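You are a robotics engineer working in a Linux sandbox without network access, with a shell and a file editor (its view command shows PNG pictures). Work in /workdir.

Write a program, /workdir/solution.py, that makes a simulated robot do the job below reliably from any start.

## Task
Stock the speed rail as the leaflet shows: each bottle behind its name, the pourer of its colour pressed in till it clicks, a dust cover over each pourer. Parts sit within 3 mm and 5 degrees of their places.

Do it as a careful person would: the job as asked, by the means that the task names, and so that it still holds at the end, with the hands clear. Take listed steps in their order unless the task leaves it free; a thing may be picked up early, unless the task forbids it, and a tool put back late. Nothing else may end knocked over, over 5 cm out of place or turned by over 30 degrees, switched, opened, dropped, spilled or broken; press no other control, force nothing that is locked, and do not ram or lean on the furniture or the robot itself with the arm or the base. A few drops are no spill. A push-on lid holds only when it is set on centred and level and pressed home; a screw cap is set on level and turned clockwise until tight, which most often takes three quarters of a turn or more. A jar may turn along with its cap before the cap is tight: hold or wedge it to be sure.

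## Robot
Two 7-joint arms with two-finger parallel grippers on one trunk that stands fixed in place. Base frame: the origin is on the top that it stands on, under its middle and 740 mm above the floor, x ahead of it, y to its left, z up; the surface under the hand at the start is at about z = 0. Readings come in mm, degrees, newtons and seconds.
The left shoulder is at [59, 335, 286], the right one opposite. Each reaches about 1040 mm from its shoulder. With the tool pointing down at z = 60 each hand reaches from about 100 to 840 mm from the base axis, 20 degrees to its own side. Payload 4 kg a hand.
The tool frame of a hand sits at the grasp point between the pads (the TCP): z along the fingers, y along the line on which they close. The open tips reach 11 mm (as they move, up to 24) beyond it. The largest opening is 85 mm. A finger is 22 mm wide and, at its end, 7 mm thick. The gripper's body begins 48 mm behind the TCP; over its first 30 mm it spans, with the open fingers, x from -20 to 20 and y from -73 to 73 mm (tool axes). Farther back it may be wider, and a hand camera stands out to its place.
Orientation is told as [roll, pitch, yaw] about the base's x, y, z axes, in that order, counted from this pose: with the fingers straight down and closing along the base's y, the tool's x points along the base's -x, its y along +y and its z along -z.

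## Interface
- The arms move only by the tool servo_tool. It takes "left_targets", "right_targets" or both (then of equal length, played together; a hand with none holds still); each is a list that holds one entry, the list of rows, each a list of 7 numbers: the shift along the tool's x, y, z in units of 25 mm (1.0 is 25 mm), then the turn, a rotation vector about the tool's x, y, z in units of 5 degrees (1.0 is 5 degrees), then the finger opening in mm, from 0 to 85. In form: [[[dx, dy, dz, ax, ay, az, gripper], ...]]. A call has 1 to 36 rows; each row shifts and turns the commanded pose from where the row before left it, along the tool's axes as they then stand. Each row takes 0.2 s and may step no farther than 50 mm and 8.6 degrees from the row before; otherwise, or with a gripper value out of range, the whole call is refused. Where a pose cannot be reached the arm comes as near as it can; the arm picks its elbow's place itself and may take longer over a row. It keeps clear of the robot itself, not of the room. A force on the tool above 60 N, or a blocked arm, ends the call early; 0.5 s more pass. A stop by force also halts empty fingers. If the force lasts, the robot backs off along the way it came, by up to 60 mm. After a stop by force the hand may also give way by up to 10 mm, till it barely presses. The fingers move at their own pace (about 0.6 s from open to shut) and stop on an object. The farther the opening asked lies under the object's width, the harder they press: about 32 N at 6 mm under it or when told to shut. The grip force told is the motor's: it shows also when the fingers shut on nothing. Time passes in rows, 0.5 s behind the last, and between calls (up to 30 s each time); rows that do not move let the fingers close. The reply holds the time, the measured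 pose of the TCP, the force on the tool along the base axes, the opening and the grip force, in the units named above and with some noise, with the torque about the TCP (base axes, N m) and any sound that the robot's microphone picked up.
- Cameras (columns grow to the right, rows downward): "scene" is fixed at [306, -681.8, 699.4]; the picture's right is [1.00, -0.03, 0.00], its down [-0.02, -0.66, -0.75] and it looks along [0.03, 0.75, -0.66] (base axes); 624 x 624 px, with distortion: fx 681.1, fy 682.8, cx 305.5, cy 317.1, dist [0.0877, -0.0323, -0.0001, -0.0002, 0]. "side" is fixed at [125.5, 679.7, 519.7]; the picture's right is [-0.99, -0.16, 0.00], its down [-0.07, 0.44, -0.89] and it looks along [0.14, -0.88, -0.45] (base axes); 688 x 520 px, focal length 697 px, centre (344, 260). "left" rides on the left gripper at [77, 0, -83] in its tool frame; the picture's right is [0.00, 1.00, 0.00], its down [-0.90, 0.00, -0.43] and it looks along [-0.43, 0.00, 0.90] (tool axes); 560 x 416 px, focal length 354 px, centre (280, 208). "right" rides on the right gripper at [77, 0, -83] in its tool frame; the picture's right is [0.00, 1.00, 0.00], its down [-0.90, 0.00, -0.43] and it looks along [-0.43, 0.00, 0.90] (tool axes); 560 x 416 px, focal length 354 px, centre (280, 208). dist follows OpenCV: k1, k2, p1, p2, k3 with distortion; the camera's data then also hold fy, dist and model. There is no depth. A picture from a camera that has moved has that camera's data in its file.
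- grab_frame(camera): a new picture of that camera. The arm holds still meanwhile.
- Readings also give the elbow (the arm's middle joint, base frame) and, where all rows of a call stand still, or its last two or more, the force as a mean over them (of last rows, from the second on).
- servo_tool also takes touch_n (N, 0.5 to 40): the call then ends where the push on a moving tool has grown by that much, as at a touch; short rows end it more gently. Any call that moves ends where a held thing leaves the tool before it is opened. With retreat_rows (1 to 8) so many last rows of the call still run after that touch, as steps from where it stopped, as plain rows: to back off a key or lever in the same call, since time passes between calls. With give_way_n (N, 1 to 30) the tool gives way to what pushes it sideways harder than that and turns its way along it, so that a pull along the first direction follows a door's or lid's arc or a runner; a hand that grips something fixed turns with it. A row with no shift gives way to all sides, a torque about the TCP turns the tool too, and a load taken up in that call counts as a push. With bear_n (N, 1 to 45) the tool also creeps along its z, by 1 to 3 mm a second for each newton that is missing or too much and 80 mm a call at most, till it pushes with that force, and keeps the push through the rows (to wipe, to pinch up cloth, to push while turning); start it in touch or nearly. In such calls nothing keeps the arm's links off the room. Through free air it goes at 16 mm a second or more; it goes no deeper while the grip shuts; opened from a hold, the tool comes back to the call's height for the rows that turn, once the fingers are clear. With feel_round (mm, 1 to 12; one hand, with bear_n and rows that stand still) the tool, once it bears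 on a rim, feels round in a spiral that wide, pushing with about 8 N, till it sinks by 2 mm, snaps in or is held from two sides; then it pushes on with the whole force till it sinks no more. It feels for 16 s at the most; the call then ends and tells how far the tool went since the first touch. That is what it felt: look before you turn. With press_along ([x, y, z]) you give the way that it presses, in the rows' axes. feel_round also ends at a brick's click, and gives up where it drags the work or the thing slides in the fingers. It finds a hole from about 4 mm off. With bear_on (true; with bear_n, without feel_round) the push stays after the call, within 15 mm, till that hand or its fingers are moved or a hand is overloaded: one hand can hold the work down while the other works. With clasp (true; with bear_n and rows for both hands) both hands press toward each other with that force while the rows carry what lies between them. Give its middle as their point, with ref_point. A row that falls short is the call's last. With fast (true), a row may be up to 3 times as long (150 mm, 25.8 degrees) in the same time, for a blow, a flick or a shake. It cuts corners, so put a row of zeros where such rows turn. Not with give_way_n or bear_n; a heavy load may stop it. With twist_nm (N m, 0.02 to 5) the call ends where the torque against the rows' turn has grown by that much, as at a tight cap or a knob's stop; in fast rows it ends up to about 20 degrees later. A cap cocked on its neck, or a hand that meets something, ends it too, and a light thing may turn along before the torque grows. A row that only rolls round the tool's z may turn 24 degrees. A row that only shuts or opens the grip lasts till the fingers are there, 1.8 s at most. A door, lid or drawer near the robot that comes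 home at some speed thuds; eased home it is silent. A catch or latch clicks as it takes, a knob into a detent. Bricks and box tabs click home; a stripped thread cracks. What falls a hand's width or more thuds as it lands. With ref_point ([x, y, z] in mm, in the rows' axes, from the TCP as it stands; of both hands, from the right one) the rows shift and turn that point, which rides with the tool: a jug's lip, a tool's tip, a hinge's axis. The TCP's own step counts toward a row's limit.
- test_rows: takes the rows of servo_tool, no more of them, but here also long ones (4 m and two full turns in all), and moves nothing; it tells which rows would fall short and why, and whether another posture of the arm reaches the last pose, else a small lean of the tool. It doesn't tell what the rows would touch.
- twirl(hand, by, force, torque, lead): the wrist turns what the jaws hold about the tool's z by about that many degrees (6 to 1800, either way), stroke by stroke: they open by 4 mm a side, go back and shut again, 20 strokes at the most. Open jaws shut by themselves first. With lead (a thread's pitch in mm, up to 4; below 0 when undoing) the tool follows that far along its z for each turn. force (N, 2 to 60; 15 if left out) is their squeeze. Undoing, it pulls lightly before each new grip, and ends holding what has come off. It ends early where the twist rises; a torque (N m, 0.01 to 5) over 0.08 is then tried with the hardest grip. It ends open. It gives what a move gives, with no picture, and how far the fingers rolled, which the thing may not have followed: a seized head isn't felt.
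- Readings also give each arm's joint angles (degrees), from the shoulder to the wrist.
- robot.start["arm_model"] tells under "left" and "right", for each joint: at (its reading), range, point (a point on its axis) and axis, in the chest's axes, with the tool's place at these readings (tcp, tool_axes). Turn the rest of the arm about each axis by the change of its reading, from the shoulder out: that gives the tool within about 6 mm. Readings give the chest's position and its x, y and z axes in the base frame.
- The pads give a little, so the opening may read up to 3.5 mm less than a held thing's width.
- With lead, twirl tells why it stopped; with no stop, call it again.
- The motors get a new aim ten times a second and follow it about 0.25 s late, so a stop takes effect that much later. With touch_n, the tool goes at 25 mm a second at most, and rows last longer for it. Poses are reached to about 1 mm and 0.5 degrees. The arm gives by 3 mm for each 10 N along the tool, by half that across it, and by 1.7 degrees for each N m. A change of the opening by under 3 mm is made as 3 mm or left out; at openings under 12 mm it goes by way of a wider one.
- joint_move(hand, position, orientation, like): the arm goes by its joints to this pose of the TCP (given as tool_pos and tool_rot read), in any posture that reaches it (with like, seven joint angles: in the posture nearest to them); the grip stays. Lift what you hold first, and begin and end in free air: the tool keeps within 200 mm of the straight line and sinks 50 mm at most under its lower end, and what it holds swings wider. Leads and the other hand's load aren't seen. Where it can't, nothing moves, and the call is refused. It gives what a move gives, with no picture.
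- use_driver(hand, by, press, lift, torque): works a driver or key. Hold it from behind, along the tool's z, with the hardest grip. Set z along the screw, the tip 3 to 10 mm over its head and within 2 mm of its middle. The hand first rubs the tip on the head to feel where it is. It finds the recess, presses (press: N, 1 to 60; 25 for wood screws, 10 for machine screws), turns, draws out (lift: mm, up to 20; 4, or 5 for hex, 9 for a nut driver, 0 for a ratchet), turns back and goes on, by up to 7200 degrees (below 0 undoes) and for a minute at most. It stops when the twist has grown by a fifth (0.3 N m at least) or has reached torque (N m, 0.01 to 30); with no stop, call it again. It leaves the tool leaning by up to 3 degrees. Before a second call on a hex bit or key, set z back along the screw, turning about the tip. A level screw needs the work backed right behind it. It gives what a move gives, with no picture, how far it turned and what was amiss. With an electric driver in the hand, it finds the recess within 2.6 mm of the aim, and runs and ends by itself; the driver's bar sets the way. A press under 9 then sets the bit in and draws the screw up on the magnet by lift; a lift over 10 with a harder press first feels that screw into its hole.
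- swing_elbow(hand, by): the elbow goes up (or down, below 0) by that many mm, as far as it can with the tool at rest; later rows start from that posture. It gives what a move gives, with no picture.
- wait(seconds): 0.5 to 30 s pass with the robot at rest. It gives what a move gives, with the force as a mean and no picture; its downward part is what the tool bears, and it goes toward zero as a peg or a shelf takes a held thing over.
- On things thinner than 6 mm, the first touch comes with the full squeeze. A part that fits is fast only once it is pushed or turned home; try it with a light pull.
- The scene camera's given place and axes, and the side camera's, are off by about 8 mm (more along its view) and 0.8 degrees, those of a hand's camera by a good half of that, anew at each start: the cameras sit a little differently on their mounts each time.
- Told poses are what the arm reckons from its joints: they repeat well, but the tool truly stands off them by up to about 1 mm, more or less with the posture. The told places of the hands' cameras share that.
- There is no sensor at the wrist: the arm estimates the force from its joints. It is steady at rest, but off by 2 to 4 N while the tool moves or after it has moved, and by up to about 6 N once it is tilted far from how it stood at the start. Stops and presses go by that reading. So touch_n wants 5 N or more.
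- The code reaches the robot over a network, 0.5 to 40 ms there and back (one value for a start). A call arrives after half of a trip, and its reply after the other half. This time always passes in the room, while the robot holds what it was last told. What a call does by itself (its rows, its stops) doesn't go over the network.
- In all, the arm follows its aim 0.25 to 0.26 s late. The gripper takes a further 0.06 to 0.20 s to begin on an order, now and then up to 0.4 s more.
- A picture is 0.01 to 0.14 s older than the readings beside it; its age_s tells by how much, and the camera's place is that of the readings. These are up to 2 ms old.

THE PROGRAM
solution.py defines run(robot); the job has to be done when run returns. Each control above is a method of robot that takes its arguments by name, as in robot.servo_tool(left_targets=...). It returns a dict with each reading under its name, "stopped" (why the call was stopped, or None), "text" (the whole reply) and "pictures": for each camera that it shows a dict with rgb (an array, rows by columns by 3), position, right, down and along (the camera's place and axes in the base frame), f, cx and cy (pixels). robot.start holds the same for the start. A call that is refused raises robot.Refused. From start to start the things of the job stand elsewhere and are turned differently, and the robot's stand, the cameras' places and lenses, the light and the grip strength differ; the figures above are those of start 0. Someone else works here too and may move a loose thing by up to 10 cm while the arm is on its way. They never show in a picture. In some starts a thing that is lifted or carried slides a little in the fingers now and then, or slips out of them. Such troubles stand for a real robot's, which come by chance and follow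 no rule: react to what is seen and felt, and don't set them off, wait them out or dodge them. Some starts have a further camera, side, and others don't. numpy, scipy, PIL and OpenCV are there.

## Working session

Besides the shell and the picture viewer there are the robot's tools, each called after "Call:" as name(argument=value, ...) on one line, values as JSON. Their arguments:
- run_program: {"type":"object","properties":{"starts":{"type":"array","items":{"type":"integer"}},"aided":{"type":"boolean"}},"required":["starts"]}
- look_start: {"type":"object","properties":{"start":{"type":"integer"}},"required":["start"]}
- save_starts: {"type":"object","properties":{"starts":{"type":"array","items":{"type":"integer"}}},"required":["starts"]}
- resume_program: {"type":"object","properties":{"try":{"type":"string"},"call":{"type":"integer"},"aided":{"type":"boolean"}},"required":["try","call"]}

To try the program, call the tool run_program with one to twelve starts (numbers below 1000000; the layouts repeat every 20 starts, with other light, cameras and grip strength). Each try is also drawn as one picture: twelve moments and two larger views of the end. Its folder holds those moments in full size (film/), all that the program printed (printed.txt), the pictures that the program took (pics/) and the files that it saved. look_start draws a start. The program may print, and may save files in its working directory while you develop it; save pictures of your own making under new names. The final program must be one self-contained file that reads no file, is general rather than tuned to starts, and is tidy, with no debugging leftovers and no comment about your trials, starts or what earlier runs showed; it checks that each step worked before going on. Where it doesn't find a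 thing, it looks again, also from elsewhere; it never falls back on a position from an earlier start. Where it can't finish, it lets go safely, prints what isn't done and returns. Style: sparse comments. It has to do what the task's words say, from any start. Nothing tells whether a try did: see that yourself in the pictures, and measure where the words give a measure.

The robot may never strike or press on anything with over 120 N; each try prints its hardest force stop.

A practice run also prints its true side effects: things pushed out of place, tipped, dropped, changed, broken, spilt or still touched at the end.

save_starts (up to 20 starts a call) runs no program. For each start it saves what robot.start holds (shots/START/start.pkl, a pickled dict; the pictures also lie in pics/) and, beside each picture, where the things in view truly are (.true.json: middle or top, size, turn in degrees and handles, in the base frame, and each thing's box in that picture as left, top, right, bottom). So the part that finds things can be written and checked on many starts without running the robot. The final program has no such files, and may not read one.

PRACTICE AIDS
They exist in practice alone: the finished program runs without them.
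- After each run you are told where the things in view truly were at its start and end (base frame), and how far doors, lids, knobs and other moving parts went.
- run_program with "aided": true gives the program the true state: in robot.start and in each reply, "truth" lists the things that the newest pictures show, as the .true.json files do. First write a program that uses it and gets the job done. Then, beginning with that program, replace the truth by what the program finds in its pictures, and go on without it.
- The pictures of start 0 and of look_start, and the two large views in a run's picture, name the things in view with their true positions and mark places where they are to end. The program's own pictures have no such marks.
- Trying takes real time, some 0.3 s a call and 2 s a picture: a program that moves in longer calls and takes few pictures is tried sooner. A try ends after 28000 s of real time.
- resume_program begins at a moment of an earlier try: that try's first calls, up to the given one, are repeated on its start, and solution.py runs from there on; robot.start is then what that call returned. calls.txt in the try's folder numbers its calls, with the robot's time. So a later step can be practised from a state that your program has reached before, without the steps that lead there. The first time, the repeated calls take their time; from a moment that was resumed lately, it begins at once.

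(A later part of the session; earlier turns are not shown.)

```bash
                if len(usable) > 10:
                    options.append((100 * pull + height / 20 + 5 * arm.resting - len(usable) / 2, len(options), arm, position, usable))
        if not options:
            return []
        *_, arm, position, usable = min(options)
        stops = usable[[0, len(usable) // 2, -1]] if len(usable) < 18 else usable[len(usable) // 2 + np.array([-7, 0, 7])]
        return [self.look_from(arm, position, angles, 280) for angles in stops[::1 if abs(arm.angles[2]) < abs(stops[1, 2]) else -1]]

    def spot(self, key, views, centre):
        """The part's likeliest pose in these views, standing or fallen, or None."""
        shape, colour = key[0], key[1] if key[0] is not COVER else 'black'
        others, area = self.others(key), around(centre, 250)
        found = find_like(Part(shape, colour, UP * (BLOCK_SIZE[2] if shape is POURER else 0)), views, area, 2, others)[:1]
        if not found or found[0].quality < 0.7:
            found += find_fallen(shape, colour, views, area, others)[:1]
        best = max(found, key=lambda p: p.quality, default=None)
        note('spot', *[x for p in found for x in (p.middle.round(1), round(p.tilt), round(bearing(p.axis)), p.quality)])
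        return best if best and best.quality > 0.5 else None

    def hunt(self, key, centres):
        """Looks for a part about these places, and then all over the counter."""
        self.parts.pop(key, None)
        centres = [*centres, *(np.array([x, y, 0.0]) for y in (0, -260, 260) for x in (450, 220))]
        for _ in range(len(centres) + 3):
            centre = centres.pop(0)
            views = self.look_round(centre)
            part = self.spot(key, views, centre) if views else None
            if part and np.linalg.norm((part.middle - centre)[:2]) < 110:
                self.parts[key] = part
                return views
            centres = [part.middle] * bool(part) + centres
            if not centres:
                break
        raise Trouble('it was not found')


# ---------------------------------------------------------------- the job

NOUNS = {BOTTLE: 'bottle', POURER: 'pourer', COVER: 'dust cover'}
SEAT_HEIGHT = {BOTTLE: WELL_FLOOR, POURER: WELL_FLOOR + 150, COVER: WELL_FLOOR + 153}
HOVER = {BOTTLE: 62.0, POURER: 48.0, COVER: 76.0}


def grip_on(part):
    """Where along its axis a part is gripped, and its width there."""
    if part.shape is BOTTLE:
        return (70.0, 54.0) if part.fallen else (135.0, 27.0)
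    return (15.3, 27.7) if part.shape is POURER else (46.0, 35.2)


def grasp_point(part, angles):
    """The TCP's place for gripping the part at each of these angles, with the pads' corners off the counter."""
    height, width = grip_on(part)
    x, _, z = np.moveaxis(orientation(angles), -1, 0)
    corner = lambda way: 11 * (abs(x @ way) + abs(z @ way))
    contact = part.foot + (height + (corner(part.axis) - 11) * (part.shape is POURER))[..., None] * part.axis
    contact[..., 2] = np.maximum(contact[..., 2], corner(UP) + 3)
    return contact - (tip_reach(width) - 11) * z


class Job(Bar):
    def __init__(self, robot):
        super().__init__(robot)
        self.origin = None

    def awkwardness(self, arm, key, positions, angles, opening, leaning):
        """What speaks against these poses of the hand: the joints' ends, things close by, unseen corners."""
        cost = arm.strain(positions, angles) + arm.strain(positions + UP * 70, angles)
        usable, spheres = np.isfinite(cost), hand_spheres(opening)
        if usable.any():
            points, radii, finger = placed(spheres, positions[usable], angles[usable]), spheres[:, 3], spheres[:, 2] > -12
            gaps = self.clearance(points, key) - radii
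            cost[usable] += np.where(gaps.min(-1) < 0, np.inf, np.maximum(np.where(finger, 3 * (4 - gaps), 30 - gaps), 0).max(-1))
            if leaning:
                low = ~finger & (points[..., 2] - radii < 175)
                cost[usable] += (low * np.maximum(np.minimum(radii, 20) - self.emptiness(points), 0)).sum(-1) / 8
        return cost

    def plan(self, key, seats, turn):
        """Chooses a hand, its angles for taking the part, and the seat and yaw for setting it down upright."""
        part, options = self.parts[key], []
        opening = grip_on(part)[1] + 22
        leans = (0, -15, 15, -28, 28) if not part.fallen else (-45, 45, -60, 60, -75, 75) + (-30, 30) * (part.shape is not BOTTLE)
        for lean, arm in itertools.product(leans, self.arms):
            if options and not part.fallen and min(options)[0] < abs(lean):
                break
            yaws = np.arange(-120, 391, 15.0) * arm.sign + (bearing(part.axis) % 15 if part.tilt > 6 else 0)
            takes = np.c_[0 * yaws, lean + np.degrees(np.arctan2(heading(yaws) @ part.axis, part.axis[2])), yaws]
            takes = takes[(abs(heading(yaws + 90) @ part.axis) < 0.12) & (abs(takes[:, 1]) < 80)]
            if not len(takes):
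                continue
            grasps = grasp_point(part, takes)
            first = self.awkwardness(arm, key, grasps, takes, opening, lean) + 3 * arm.resting
            first += np.minimum(abs(takes - arm.angles).max(1), 8) / 3 + abs(takes[:, 2] - arm.angles[2]) / 60
            if not np.isfinite(first).any():
                continue
            k = first.argmin()
            load = Part(part.shape, part.colour, (part.foot - grasps[k]) @ orientation(takes[k]), part.axis @ orientation(takes[k]))
            puts = np.tile(np.c_[0 * yaws, 0 * yaws + lean, yaws + (turn or 0)], (len(seats), 1))
            feet = np.repeat(seats, len(yaws), 0)
            ends = feet - orientation(puts) @ load.foot
            last = self.awkwardness(arm, key, ends, puts, opening, lean) + np.linalg.norm(feet - part.foot, axis=1) / 50
            change = puts[:, 2] - takes[:, 2:]
            cost = first[:, None] + last + abs(change) / 50 + (0 if turn is None else 60 * (abs(wrap(change - turn)) > 1))
            cost += abs(takes[:, 1:2]) / 6 if part.fallen else abs(lean)
            for i, j in zip(*np.unravel_index(np.argsort(cost, None)[:12], cost.shape)):
                options.append((cost[i, j], len(options), arm, load, (grasps[i], takes[i]), (ends[j] + UP * HOVER[part.shape], puts[j]), feet[j]))
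        for cost, _, arm, load, start, end, seat in sorted(options)[:40]:
            if cost < np.inf and self.route(arm, start, end, np.vstack([hand_spheres(opening - 22), load.spheres()]), key, start[0][2] + 30):
                note('plan', cost, arm.side, start[1], end[1])
                return arm, start[1], seat, end[1][2]
        raise Trouble('no hand has room to take it')

    def approach(self, key, seats):
        """Brings a hand over the part and keeps after it till a picture shows it there; returns the plan."""
        watching = turn = None
        for _ in range(9):
            arm, take, seat, yaw = self.plan(key, seats(), turn)
            part = self.parts[key]
            grasp = grasp_point(part, take)
            if arm is watching and np.linalg.norm((arm.position - grasp)[:2]) < 8 and abs(arm.angles - take).max() < 6:
                return arm, take, seat, yaw
            arm.grip = grip_on(part)[1] + 22
            self.travel(arm, np.r_[grasp[:2], part.spheres()[:, 2].max() + 48], take, floor=200)
            view = arm.look()
            watching = arm if self.locate(key, view) else None
            if not watching:
                self.hunt(key, [part.middle])
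                turn = None
            elif part.shape is POURER and not part.fallen:
                turn = wrap(bearing(arm.rail.axis) - spout_direction(self.parts[key], view, np.arange(0, 360, 5.0)))
        raise Trouble('it does not stay in place')

    def grip(self, arm, key, angles):
        part = self.parts[key]
        grasp = grasp_point(part, angles)
        arm.move((np.r_[grasp[:2], arm.position[2] - 12], angles))
        if arm.go((grasp, None), step=10, touch_n=8) and arm.position[2] > grasp[2] + 3:
            raise Trouble('the fingers met something')
        seen = adjust(part, [arm.look()], self.others(key), 6)
        note('before', seen.foot - part.foot, seen.quality)
        if seen.quality < 0.35:
            raise Trouble('it is no longer between the fingers')
        if np.linalg.norm(grasp_point(seen, angles) - arm.position) > 1.8:
            arm.move((grasp_point(seen, angles), None))
        arm.fingers(0)
        if abs(arm.width - grip_on(part)[1]) > 3:
            raise Trouble('the fingers did not get it')
        arm.hold(seen)
        arm.load.foot[1] = arm.load.axis[1] = 0
        self.origin = seen.foot, angles[2], part.fallen

    def sight(self, arm, key, seat, below):
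        """Looks at the part in the hand and at what it goes onto; returns the picture and the seat."""
        view, before = arm.look(), arm.held
        held = fit_in_hand(before, view)
        note('in hand', arm.width, (held.foot - before.foot) @ arm.axes, held.tilt, held.quality)
        if held.quality < 0.35:
            raise Trouble('it has shifted in the fingers')
        arm.hold(held)
        self.parts[key] = held
        if below:
            base = adjust(self.parts[below], [view], self.others(below), 5)
            note('base', base.foot - self.parts[below].foot, base.quality)
            if base.quality > 0.4:
                self.parts[below] = base
            seat = np.r_[self.parts[below].foot[:2], seat[2]]
        return view, seat

    def set_in(self, arm, key, seat, yaw, below, aligned):
        """Carries the held part to its seat and lowers it till it stands there; returns the seat."""
        hover, misses = UP * HOVER[key[0]], 0
        nudges = [(0, 0), (0, 0), (2, 0), (-2, 0), (0, 2), (0, -2)]
        self.travel(arm, *arm.pose_over(seat + hover, yaw), skip=key, floor=arm.position[2] + 30)
        for _ in range(len(nudges) + 3):
            view, seat = self.sight(arm, key, seat, below)
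            if aligned:
                along = bearing(arm.rail.axis)
                yaw = arm.angles[2] + along - spout_direction(arm.held, view, along + np.arange(-15, 16, 5.0))
                note('spout', yaw - arm.angles[2])
            goal, angles = arm.pose_over(seat, yaw)
            if np.linalg.norm((goal - arm.position)[:2]) < 6 and abs(angles[1] - arm.angles[1]) < 4:
                goal += np.dot(nudges[misses], heading(yaw + np.array([0, 90])))
                arm.move((goal + hover - UP * 12, angles))
                touched = arm.go((goal - UP * 9, None), step=10, touch_n=7)
                note('touch', bool(touched), arm.position - goal)
                if touched and arm.position[2] < goal[2] + 10:
                    return seat
                misses += 1
                if misses == len(nudges):
                    break
            arm.move((np.r_[arm.position[:2], max(arm.position[2], (goal + hover)[2])], None), (goal + hover, angles))
        raise Trouble('it does not go in')

    def press(self, arm):
        for force in (28, 38):
            if 'snap' not in arm.heard:
                arm.go((arm.position - UP * force * 0.8, None), step=2, touch_n=force)
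        note('press', arm.heard)
        return 'snap' in arm.heard

    def free_spots(self, key):
        """Places on the bare counter with room to stand a bottle."""
        spots = np.array([(x, y, 0.0) for x in range(170, 480, 50) for y in range(-400, 401, 50)])
        room = np.minimum(self.clearance(spots + UP * 80, key), self.clearance(spots + UP * 45, key) + 35)
        bare = self.emptiness(spots)
        return spots[np.argsort(-np.minimum(room - 30, np.minimum(bare, 45)))[:24]]

    def put(self, key, index):
        """One try at bringing a part to its place, or a step nearer to it; tells whether it is home."""
        shape, colour = key[0], self.names[index]
        below = {POURER: (BOTTLE, colour), COVER: (POURER, colour)}.get(shape)
        home = lambda arm: np.r_[arm.rail.well(index)[:2], SEAT_HEIGHT[shape]]
        aside = lambda: shape is BOTTLE and self.parts[key].fallen
        arm, take, seat, yaw = self.approach(key, lambda: self.free_spots(key) if aside() else home(self.arms[0])[None])
        final = not aside() and not (shape is POURER and self.parts[key].fallen)
        seat = seat if aside() else home(arm)
        self.grip(arm, key, take)
        arm.heard = ''
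        seat = self.set_in(arm, key, seat, yaw, below, shape is POURER and final)
        clicked = shape is POURER and final and self.press(arm)
        arm.release()
        part = self.parts[key] = Part(shape, self.parts[key].colour, seat)
        arm.rise(max(50, seat[2] + shape.hull[-1][1] + 45 - arm.position[2]))
        seen = adjust(part, [arm.look()], self.others(key))
        note('placed', seen.foot - part.foot, seen.quality)
        if not clicked and (seen.quality < 0.4 or np.linalg.norm(seen.foot - part.foot) > 3.5):
            raise Trouble('it is not where it was put')
        if seen.quality > 0.4:
            self.parts[key] = seen
        return clicked if shape is POURER else final

    def let_go(self, arm):
        """Sets down what the hand holds, where it came from if it can, and draws the hand up."""
        if arm.load:
            foot, yaw, fallen = self.origin
            try:
                position, angles = arm.pose_over(foot, yaw)
                if not fallen:
                    self.travel(arm, position + UP * 45, angles, floor=arm.position[2] + 30)
            except Trouble:
                pass
        if arm.load:
            arm.go((arm.position - UP * (arm.held.spheres()[:, 2].min() + 15), None), step=10, touch_n=7)
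            arm.release()
        elif arm.grip < 10:
            arm.fingers(min(arm.width + 21, 85))
        if not arm.resting:
            arm.go((np.r_[arm.position[:2], max(arm.position[2], 280)], None))

    def stock(self, key, index):
        """Brings one part to its place, looking for it afresh after each mishap."""
        why, lost = 'it did not go home', []
        for _ in range(6):
            try:
                if lost:
                    self.hunt(key, lost)
                    lost = []
                if self.put(key, index):
                    return
            except Trouble as trouble:
                why = trouble
                note('trouble', trouble)
                if key not in self.parts:
                    break
                busy = [arm for arm in self.arms if not arm.resting]
                for arm in busy:
                    self.let_go(arm)
                lost = [arm.position for arm in busy] or [self.parts[key].middle]
        raise Trouble(why)

    def work(self):
        self.explore()
        undone = []
        for shape in (BOTTLE, POURER, COVER):
            for index in (0, 2, 1, 3) if shape is BOTTLE else range(4):
                colour = self.names[index]
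                if not any(colour in line for line in undone):
                    note('==', NOUNS[shape], colour)
                    try:
                        self.stock((shape, index if shape is COVER else colour), index)
                    except Trouble as trouble:
                        undone.append(f'the {colour} place from its {NOUNS[shape]} on: {trouble}')
        return undone


def run(robot):
    job = Job(robot)
    try:
        undone = job.work()
    except Trouble as trouble:
        undone = [f'the whole job: {trouble}']
    for arm in job.arms:
        job.park(arm)
    for line in undone:
        print('Not done:', line)
E
sed -i 's/v1.py m1.py/v2.py m2.py/' mk.sh; sh mk.sh
cat > t16.py <<'E'
from dv import *
import S,os,collections
from t8 import cams_of
# in-hand fit from wrong expectations; spout in hand; leaflet; names
rng=np.random.default_rng(0);E=collections.defaultdict(list);SP=[];t0=time.time()
for d in sorted(glob.glob('/workdir/runs/009*')+glob.glob('/workdir/runs/010*'))[int(sys.argv[1])::2]:
    run=os.path.basename(d);cams=cams_of(run);V=[]
    for r in frames(run):
        h=r['cam']
        if r['n']<27 and h!='scene' and r['state'][h+'_width']>80: V.append(mkview(S,r,cams[h]))
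        if r['n']<26 or h=='scene' or r['state'][h+'_finger_force']<10 or r['state'][h+'_tool_pos'][2]<200:continue
        v=mkview(S,r,cams[h]);P=true_parts(S,r['truth'])
        st=sorted([p for p in P if np.linalg.norm((p.foot-v.tool[0])[:2])<8],key=lambda p:-p.foot[2])
        if not st or st[0].foot[2]<40:continue
        p=st[0];x,y,z=v.tool[1].T
        for mode in(0,1):
            g=p.moved(S.UP*rng.uniform(0,12)+x*rng.normal()*1.5,y*np.radians(rng.uniform(-1,1)*(5 if p.shape is S.BOTTLE else 15)),v.tool[0]+10*z) if mode else p
            q=S.fit_in_hand(g,v);lo=p.shape.low
            E[S.NOUNS[p.shape],mode].append([np.linalg.norm((q.at(lo)-p.at(lo))[:2]),q.foot[2]-p.foot[2],q.tilt,q.quality])
            if p.shape is S.POURER and not mode: SP.append(S.spout_direction(q,v,p.yaw+3.3+np.arange(-15,16,5.))-p.yaw)
    L=S.find_leaflet(cams['right'].rail,V);T=[t for r in frames(run) for t in r['truth'] if t['name']=='leaflet']
    S.note=lambda *a:print(*a,end=' ')
    print(run,L[0].round(),L[1],T[0]['centre'] if T else '',[S.read_names(cams[h].rail,[v for v in V if v.camera is cams[h]]) is not None for h in cams])
for k in sorted(E):
    a=np.array(E[k]);print(k,len(a),'xy',np.sort(a[:,0])[-5:],np.median(a[:,0]).round(1),'z',np.sort(abs(a[:,1]))[-3:],'tilt',np.sort(a[:,2])[-4:],'q',np.sort(a[:,3])[:3],np.median(a[:,3]).round(2))
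print(np.sort(SP).round(),time.time()-t0)
E
(python t16.py 0 > /tmp/o0 2>&1 & python t16.py 1 > /tmp/o1 2>&1; wait; cat /tmp/o0 /tmp/o1)
```

```text
names 0.91 0.72 names 0.94 0.75 009_start21 [427. -29.   0.] 210 [582.0, -64.0, 133.0] [True, True]
names 0.97 0.85 names 0.93 0.81 009_start23 [468. -46.   0.] 210 [638.0, 12.0, 133.0] [True, True]
names 0.82 0.62 names 0.86 0.68 009_start25 [521. 490.   0.] 210 [648.0, 70.0, 133.0] [True, True]
names 0.91 0.81 names 0.85 0.79 010_start27 [471. 161.   0.] 210 [627.0, 1.0, 133.0] [False, False]
names 0.99 0.82 names 0.96 0.77 010_start29 [499.  51.   0.] 210 [594.0, 90.0, 133.0] [True, True]
names 0.96 0.76 names 0.97 0.8 010_start31 [525. 310.   0.] 210 [650.0, 24.0, 133.0] [True, True]
names 0.94 0.81 names 0.93 0.81 010_start33 [454. 151.   0.] 210 [634.0, -29.0, 133.0] [True, True]
('bottle', 0) 28 xy [1.93 2.22 2.46 2.85 2.92] 1.1 z [2.33 2.39 3.21] tilt [1.47 1.66 2.08 2.21] q [0.61 0.68 0.73] 0.83
('bottle', 1) 28 xy [2.2  2.56 2.92 2.92 4.66] 1.1 z [2.05 2.17 5.18] tilt [1.7  1.82 2.18 2.31] q [0.59 0.69 0.74] 0.82
('dust cover', 0) 23 xy [1.41 1.47 1.5  1.52 1.54] 1.0 z [0.74 0.84 1.04] tilt [0.3  0.3  0.31 0.36] q [0.79 0.8  0.81] 0.86
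('dust cover', 1) 23 xy [1.41 1.45 1.5  1.55 1.65] 0.9 z [1.78 2.   2.54] tilt [2.2  2.43 2.54 2.9 ] q [0.69 0.71 0.72] 0.74
('pourer', 0) 24 xy [1.57 1.63 1.82 5.12 6.16] 1.0 z [1.5  1.67 3.58] tilt [0.09 0.11 4.88 4.93] q [0.49 0.55 0.57] 0.7
('pourer', 1) 24 xy [3.97 3.99 4.27 5.12 5.21] 2.1 z [3.11 3.15 3.49] tilt [3.47 3.48 3.66 3.84] q [0.53 0.57 0.57] 0.69
[-5. -3. -2. -2. -2. -1. -1. -1. -1. -1. -1. -1.  0.  0.  0.  1.  1.  1.  1.  1.  1.  2.  2.  2.] 174.39851474761963
names 0.85 0.78 names 0.96 0.84 009_start22 [541.  19.   0.] 210 [635.0, 16.0, 133.0] [False, True]
names 0.95 0.77 names 0.94 0.71 009_start24 [416.  51.   0.] 210 [597.0, 65.0, 133.0] [True, True]
names 0.99 0.78 names 0.99 0.8 009_start26 [467.  96.   0.] 210 [639.0, 55.0, 133.0] [True, True]
names 0.98 0.77 names 0.97 0.77 010_start28 [496. 125.   0.] 210 [652.0, 86.0, 133.0] [True, True]
names 0.93 0.82 names 0.92 0.82 010_start30 [ 471. -141.    0.] 210 [641.0, -2.0, 133.0] [True, True]
names 0.96 0.85 names 0.95 0.84 010_start32 [486.  19.   0.] 210 [642.0, -24.0, 133.0] [True, True]
('bottle', 0) 23 xy [1.11 1.5  1.59 1.68 2.2 ] 1.0 z [1.03 1.12 1.15] tilt [0.49 0.52 0.52 0.54] q [0.68 0.73 0.76] 0.84
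('bottle', 1) 23 xy [1.14 1.52 1.53 1.67 2.19] 1.0 z [1.09 1.15 1.31] tilt [0.5  0.5  0.57 0.6 ] q [0.7  0.76 0.77] 0.84
('dust cover', 0) 14 xy [1.39 1.52 1.53 1.79 2.32] 1.1 z [0.65 0.69 1.11] tilt [0.28 0.28 0.37 0.44] q [0.77 0.78 0.8 ] 0.87
('dust cover', 1) 14 xy [1.4  1.5  1.6  1.72 2.27] 1.1 z [1.2  1.85 2.34] tilt [1.17 1.35 1.49 2.22] q [0.7  0.73 0.73] 0.81
('pourer', 0) 16 xy [1.54 1.82 5.01 5.36 5.78] 1.0 z [2.93 3.39 3.92] tilt [0.08 4.89 4.9  4.94] q [0.51 0.54 0.57] 0.69
('pourer', 1) 16 xy [2.21 2.33 4.   4.27 4.3 ] 2.0 z [2.04 2.63 3.16] tilt [2.68 2.84 2.88 3.66] q [0.56 0.57 0.57] 0.68
[-2. -1. -1. -1. -1.  0.  0.  0.  0.  0.  0.  0.  0.  0.  1.  1.] 145.54597330093384
```

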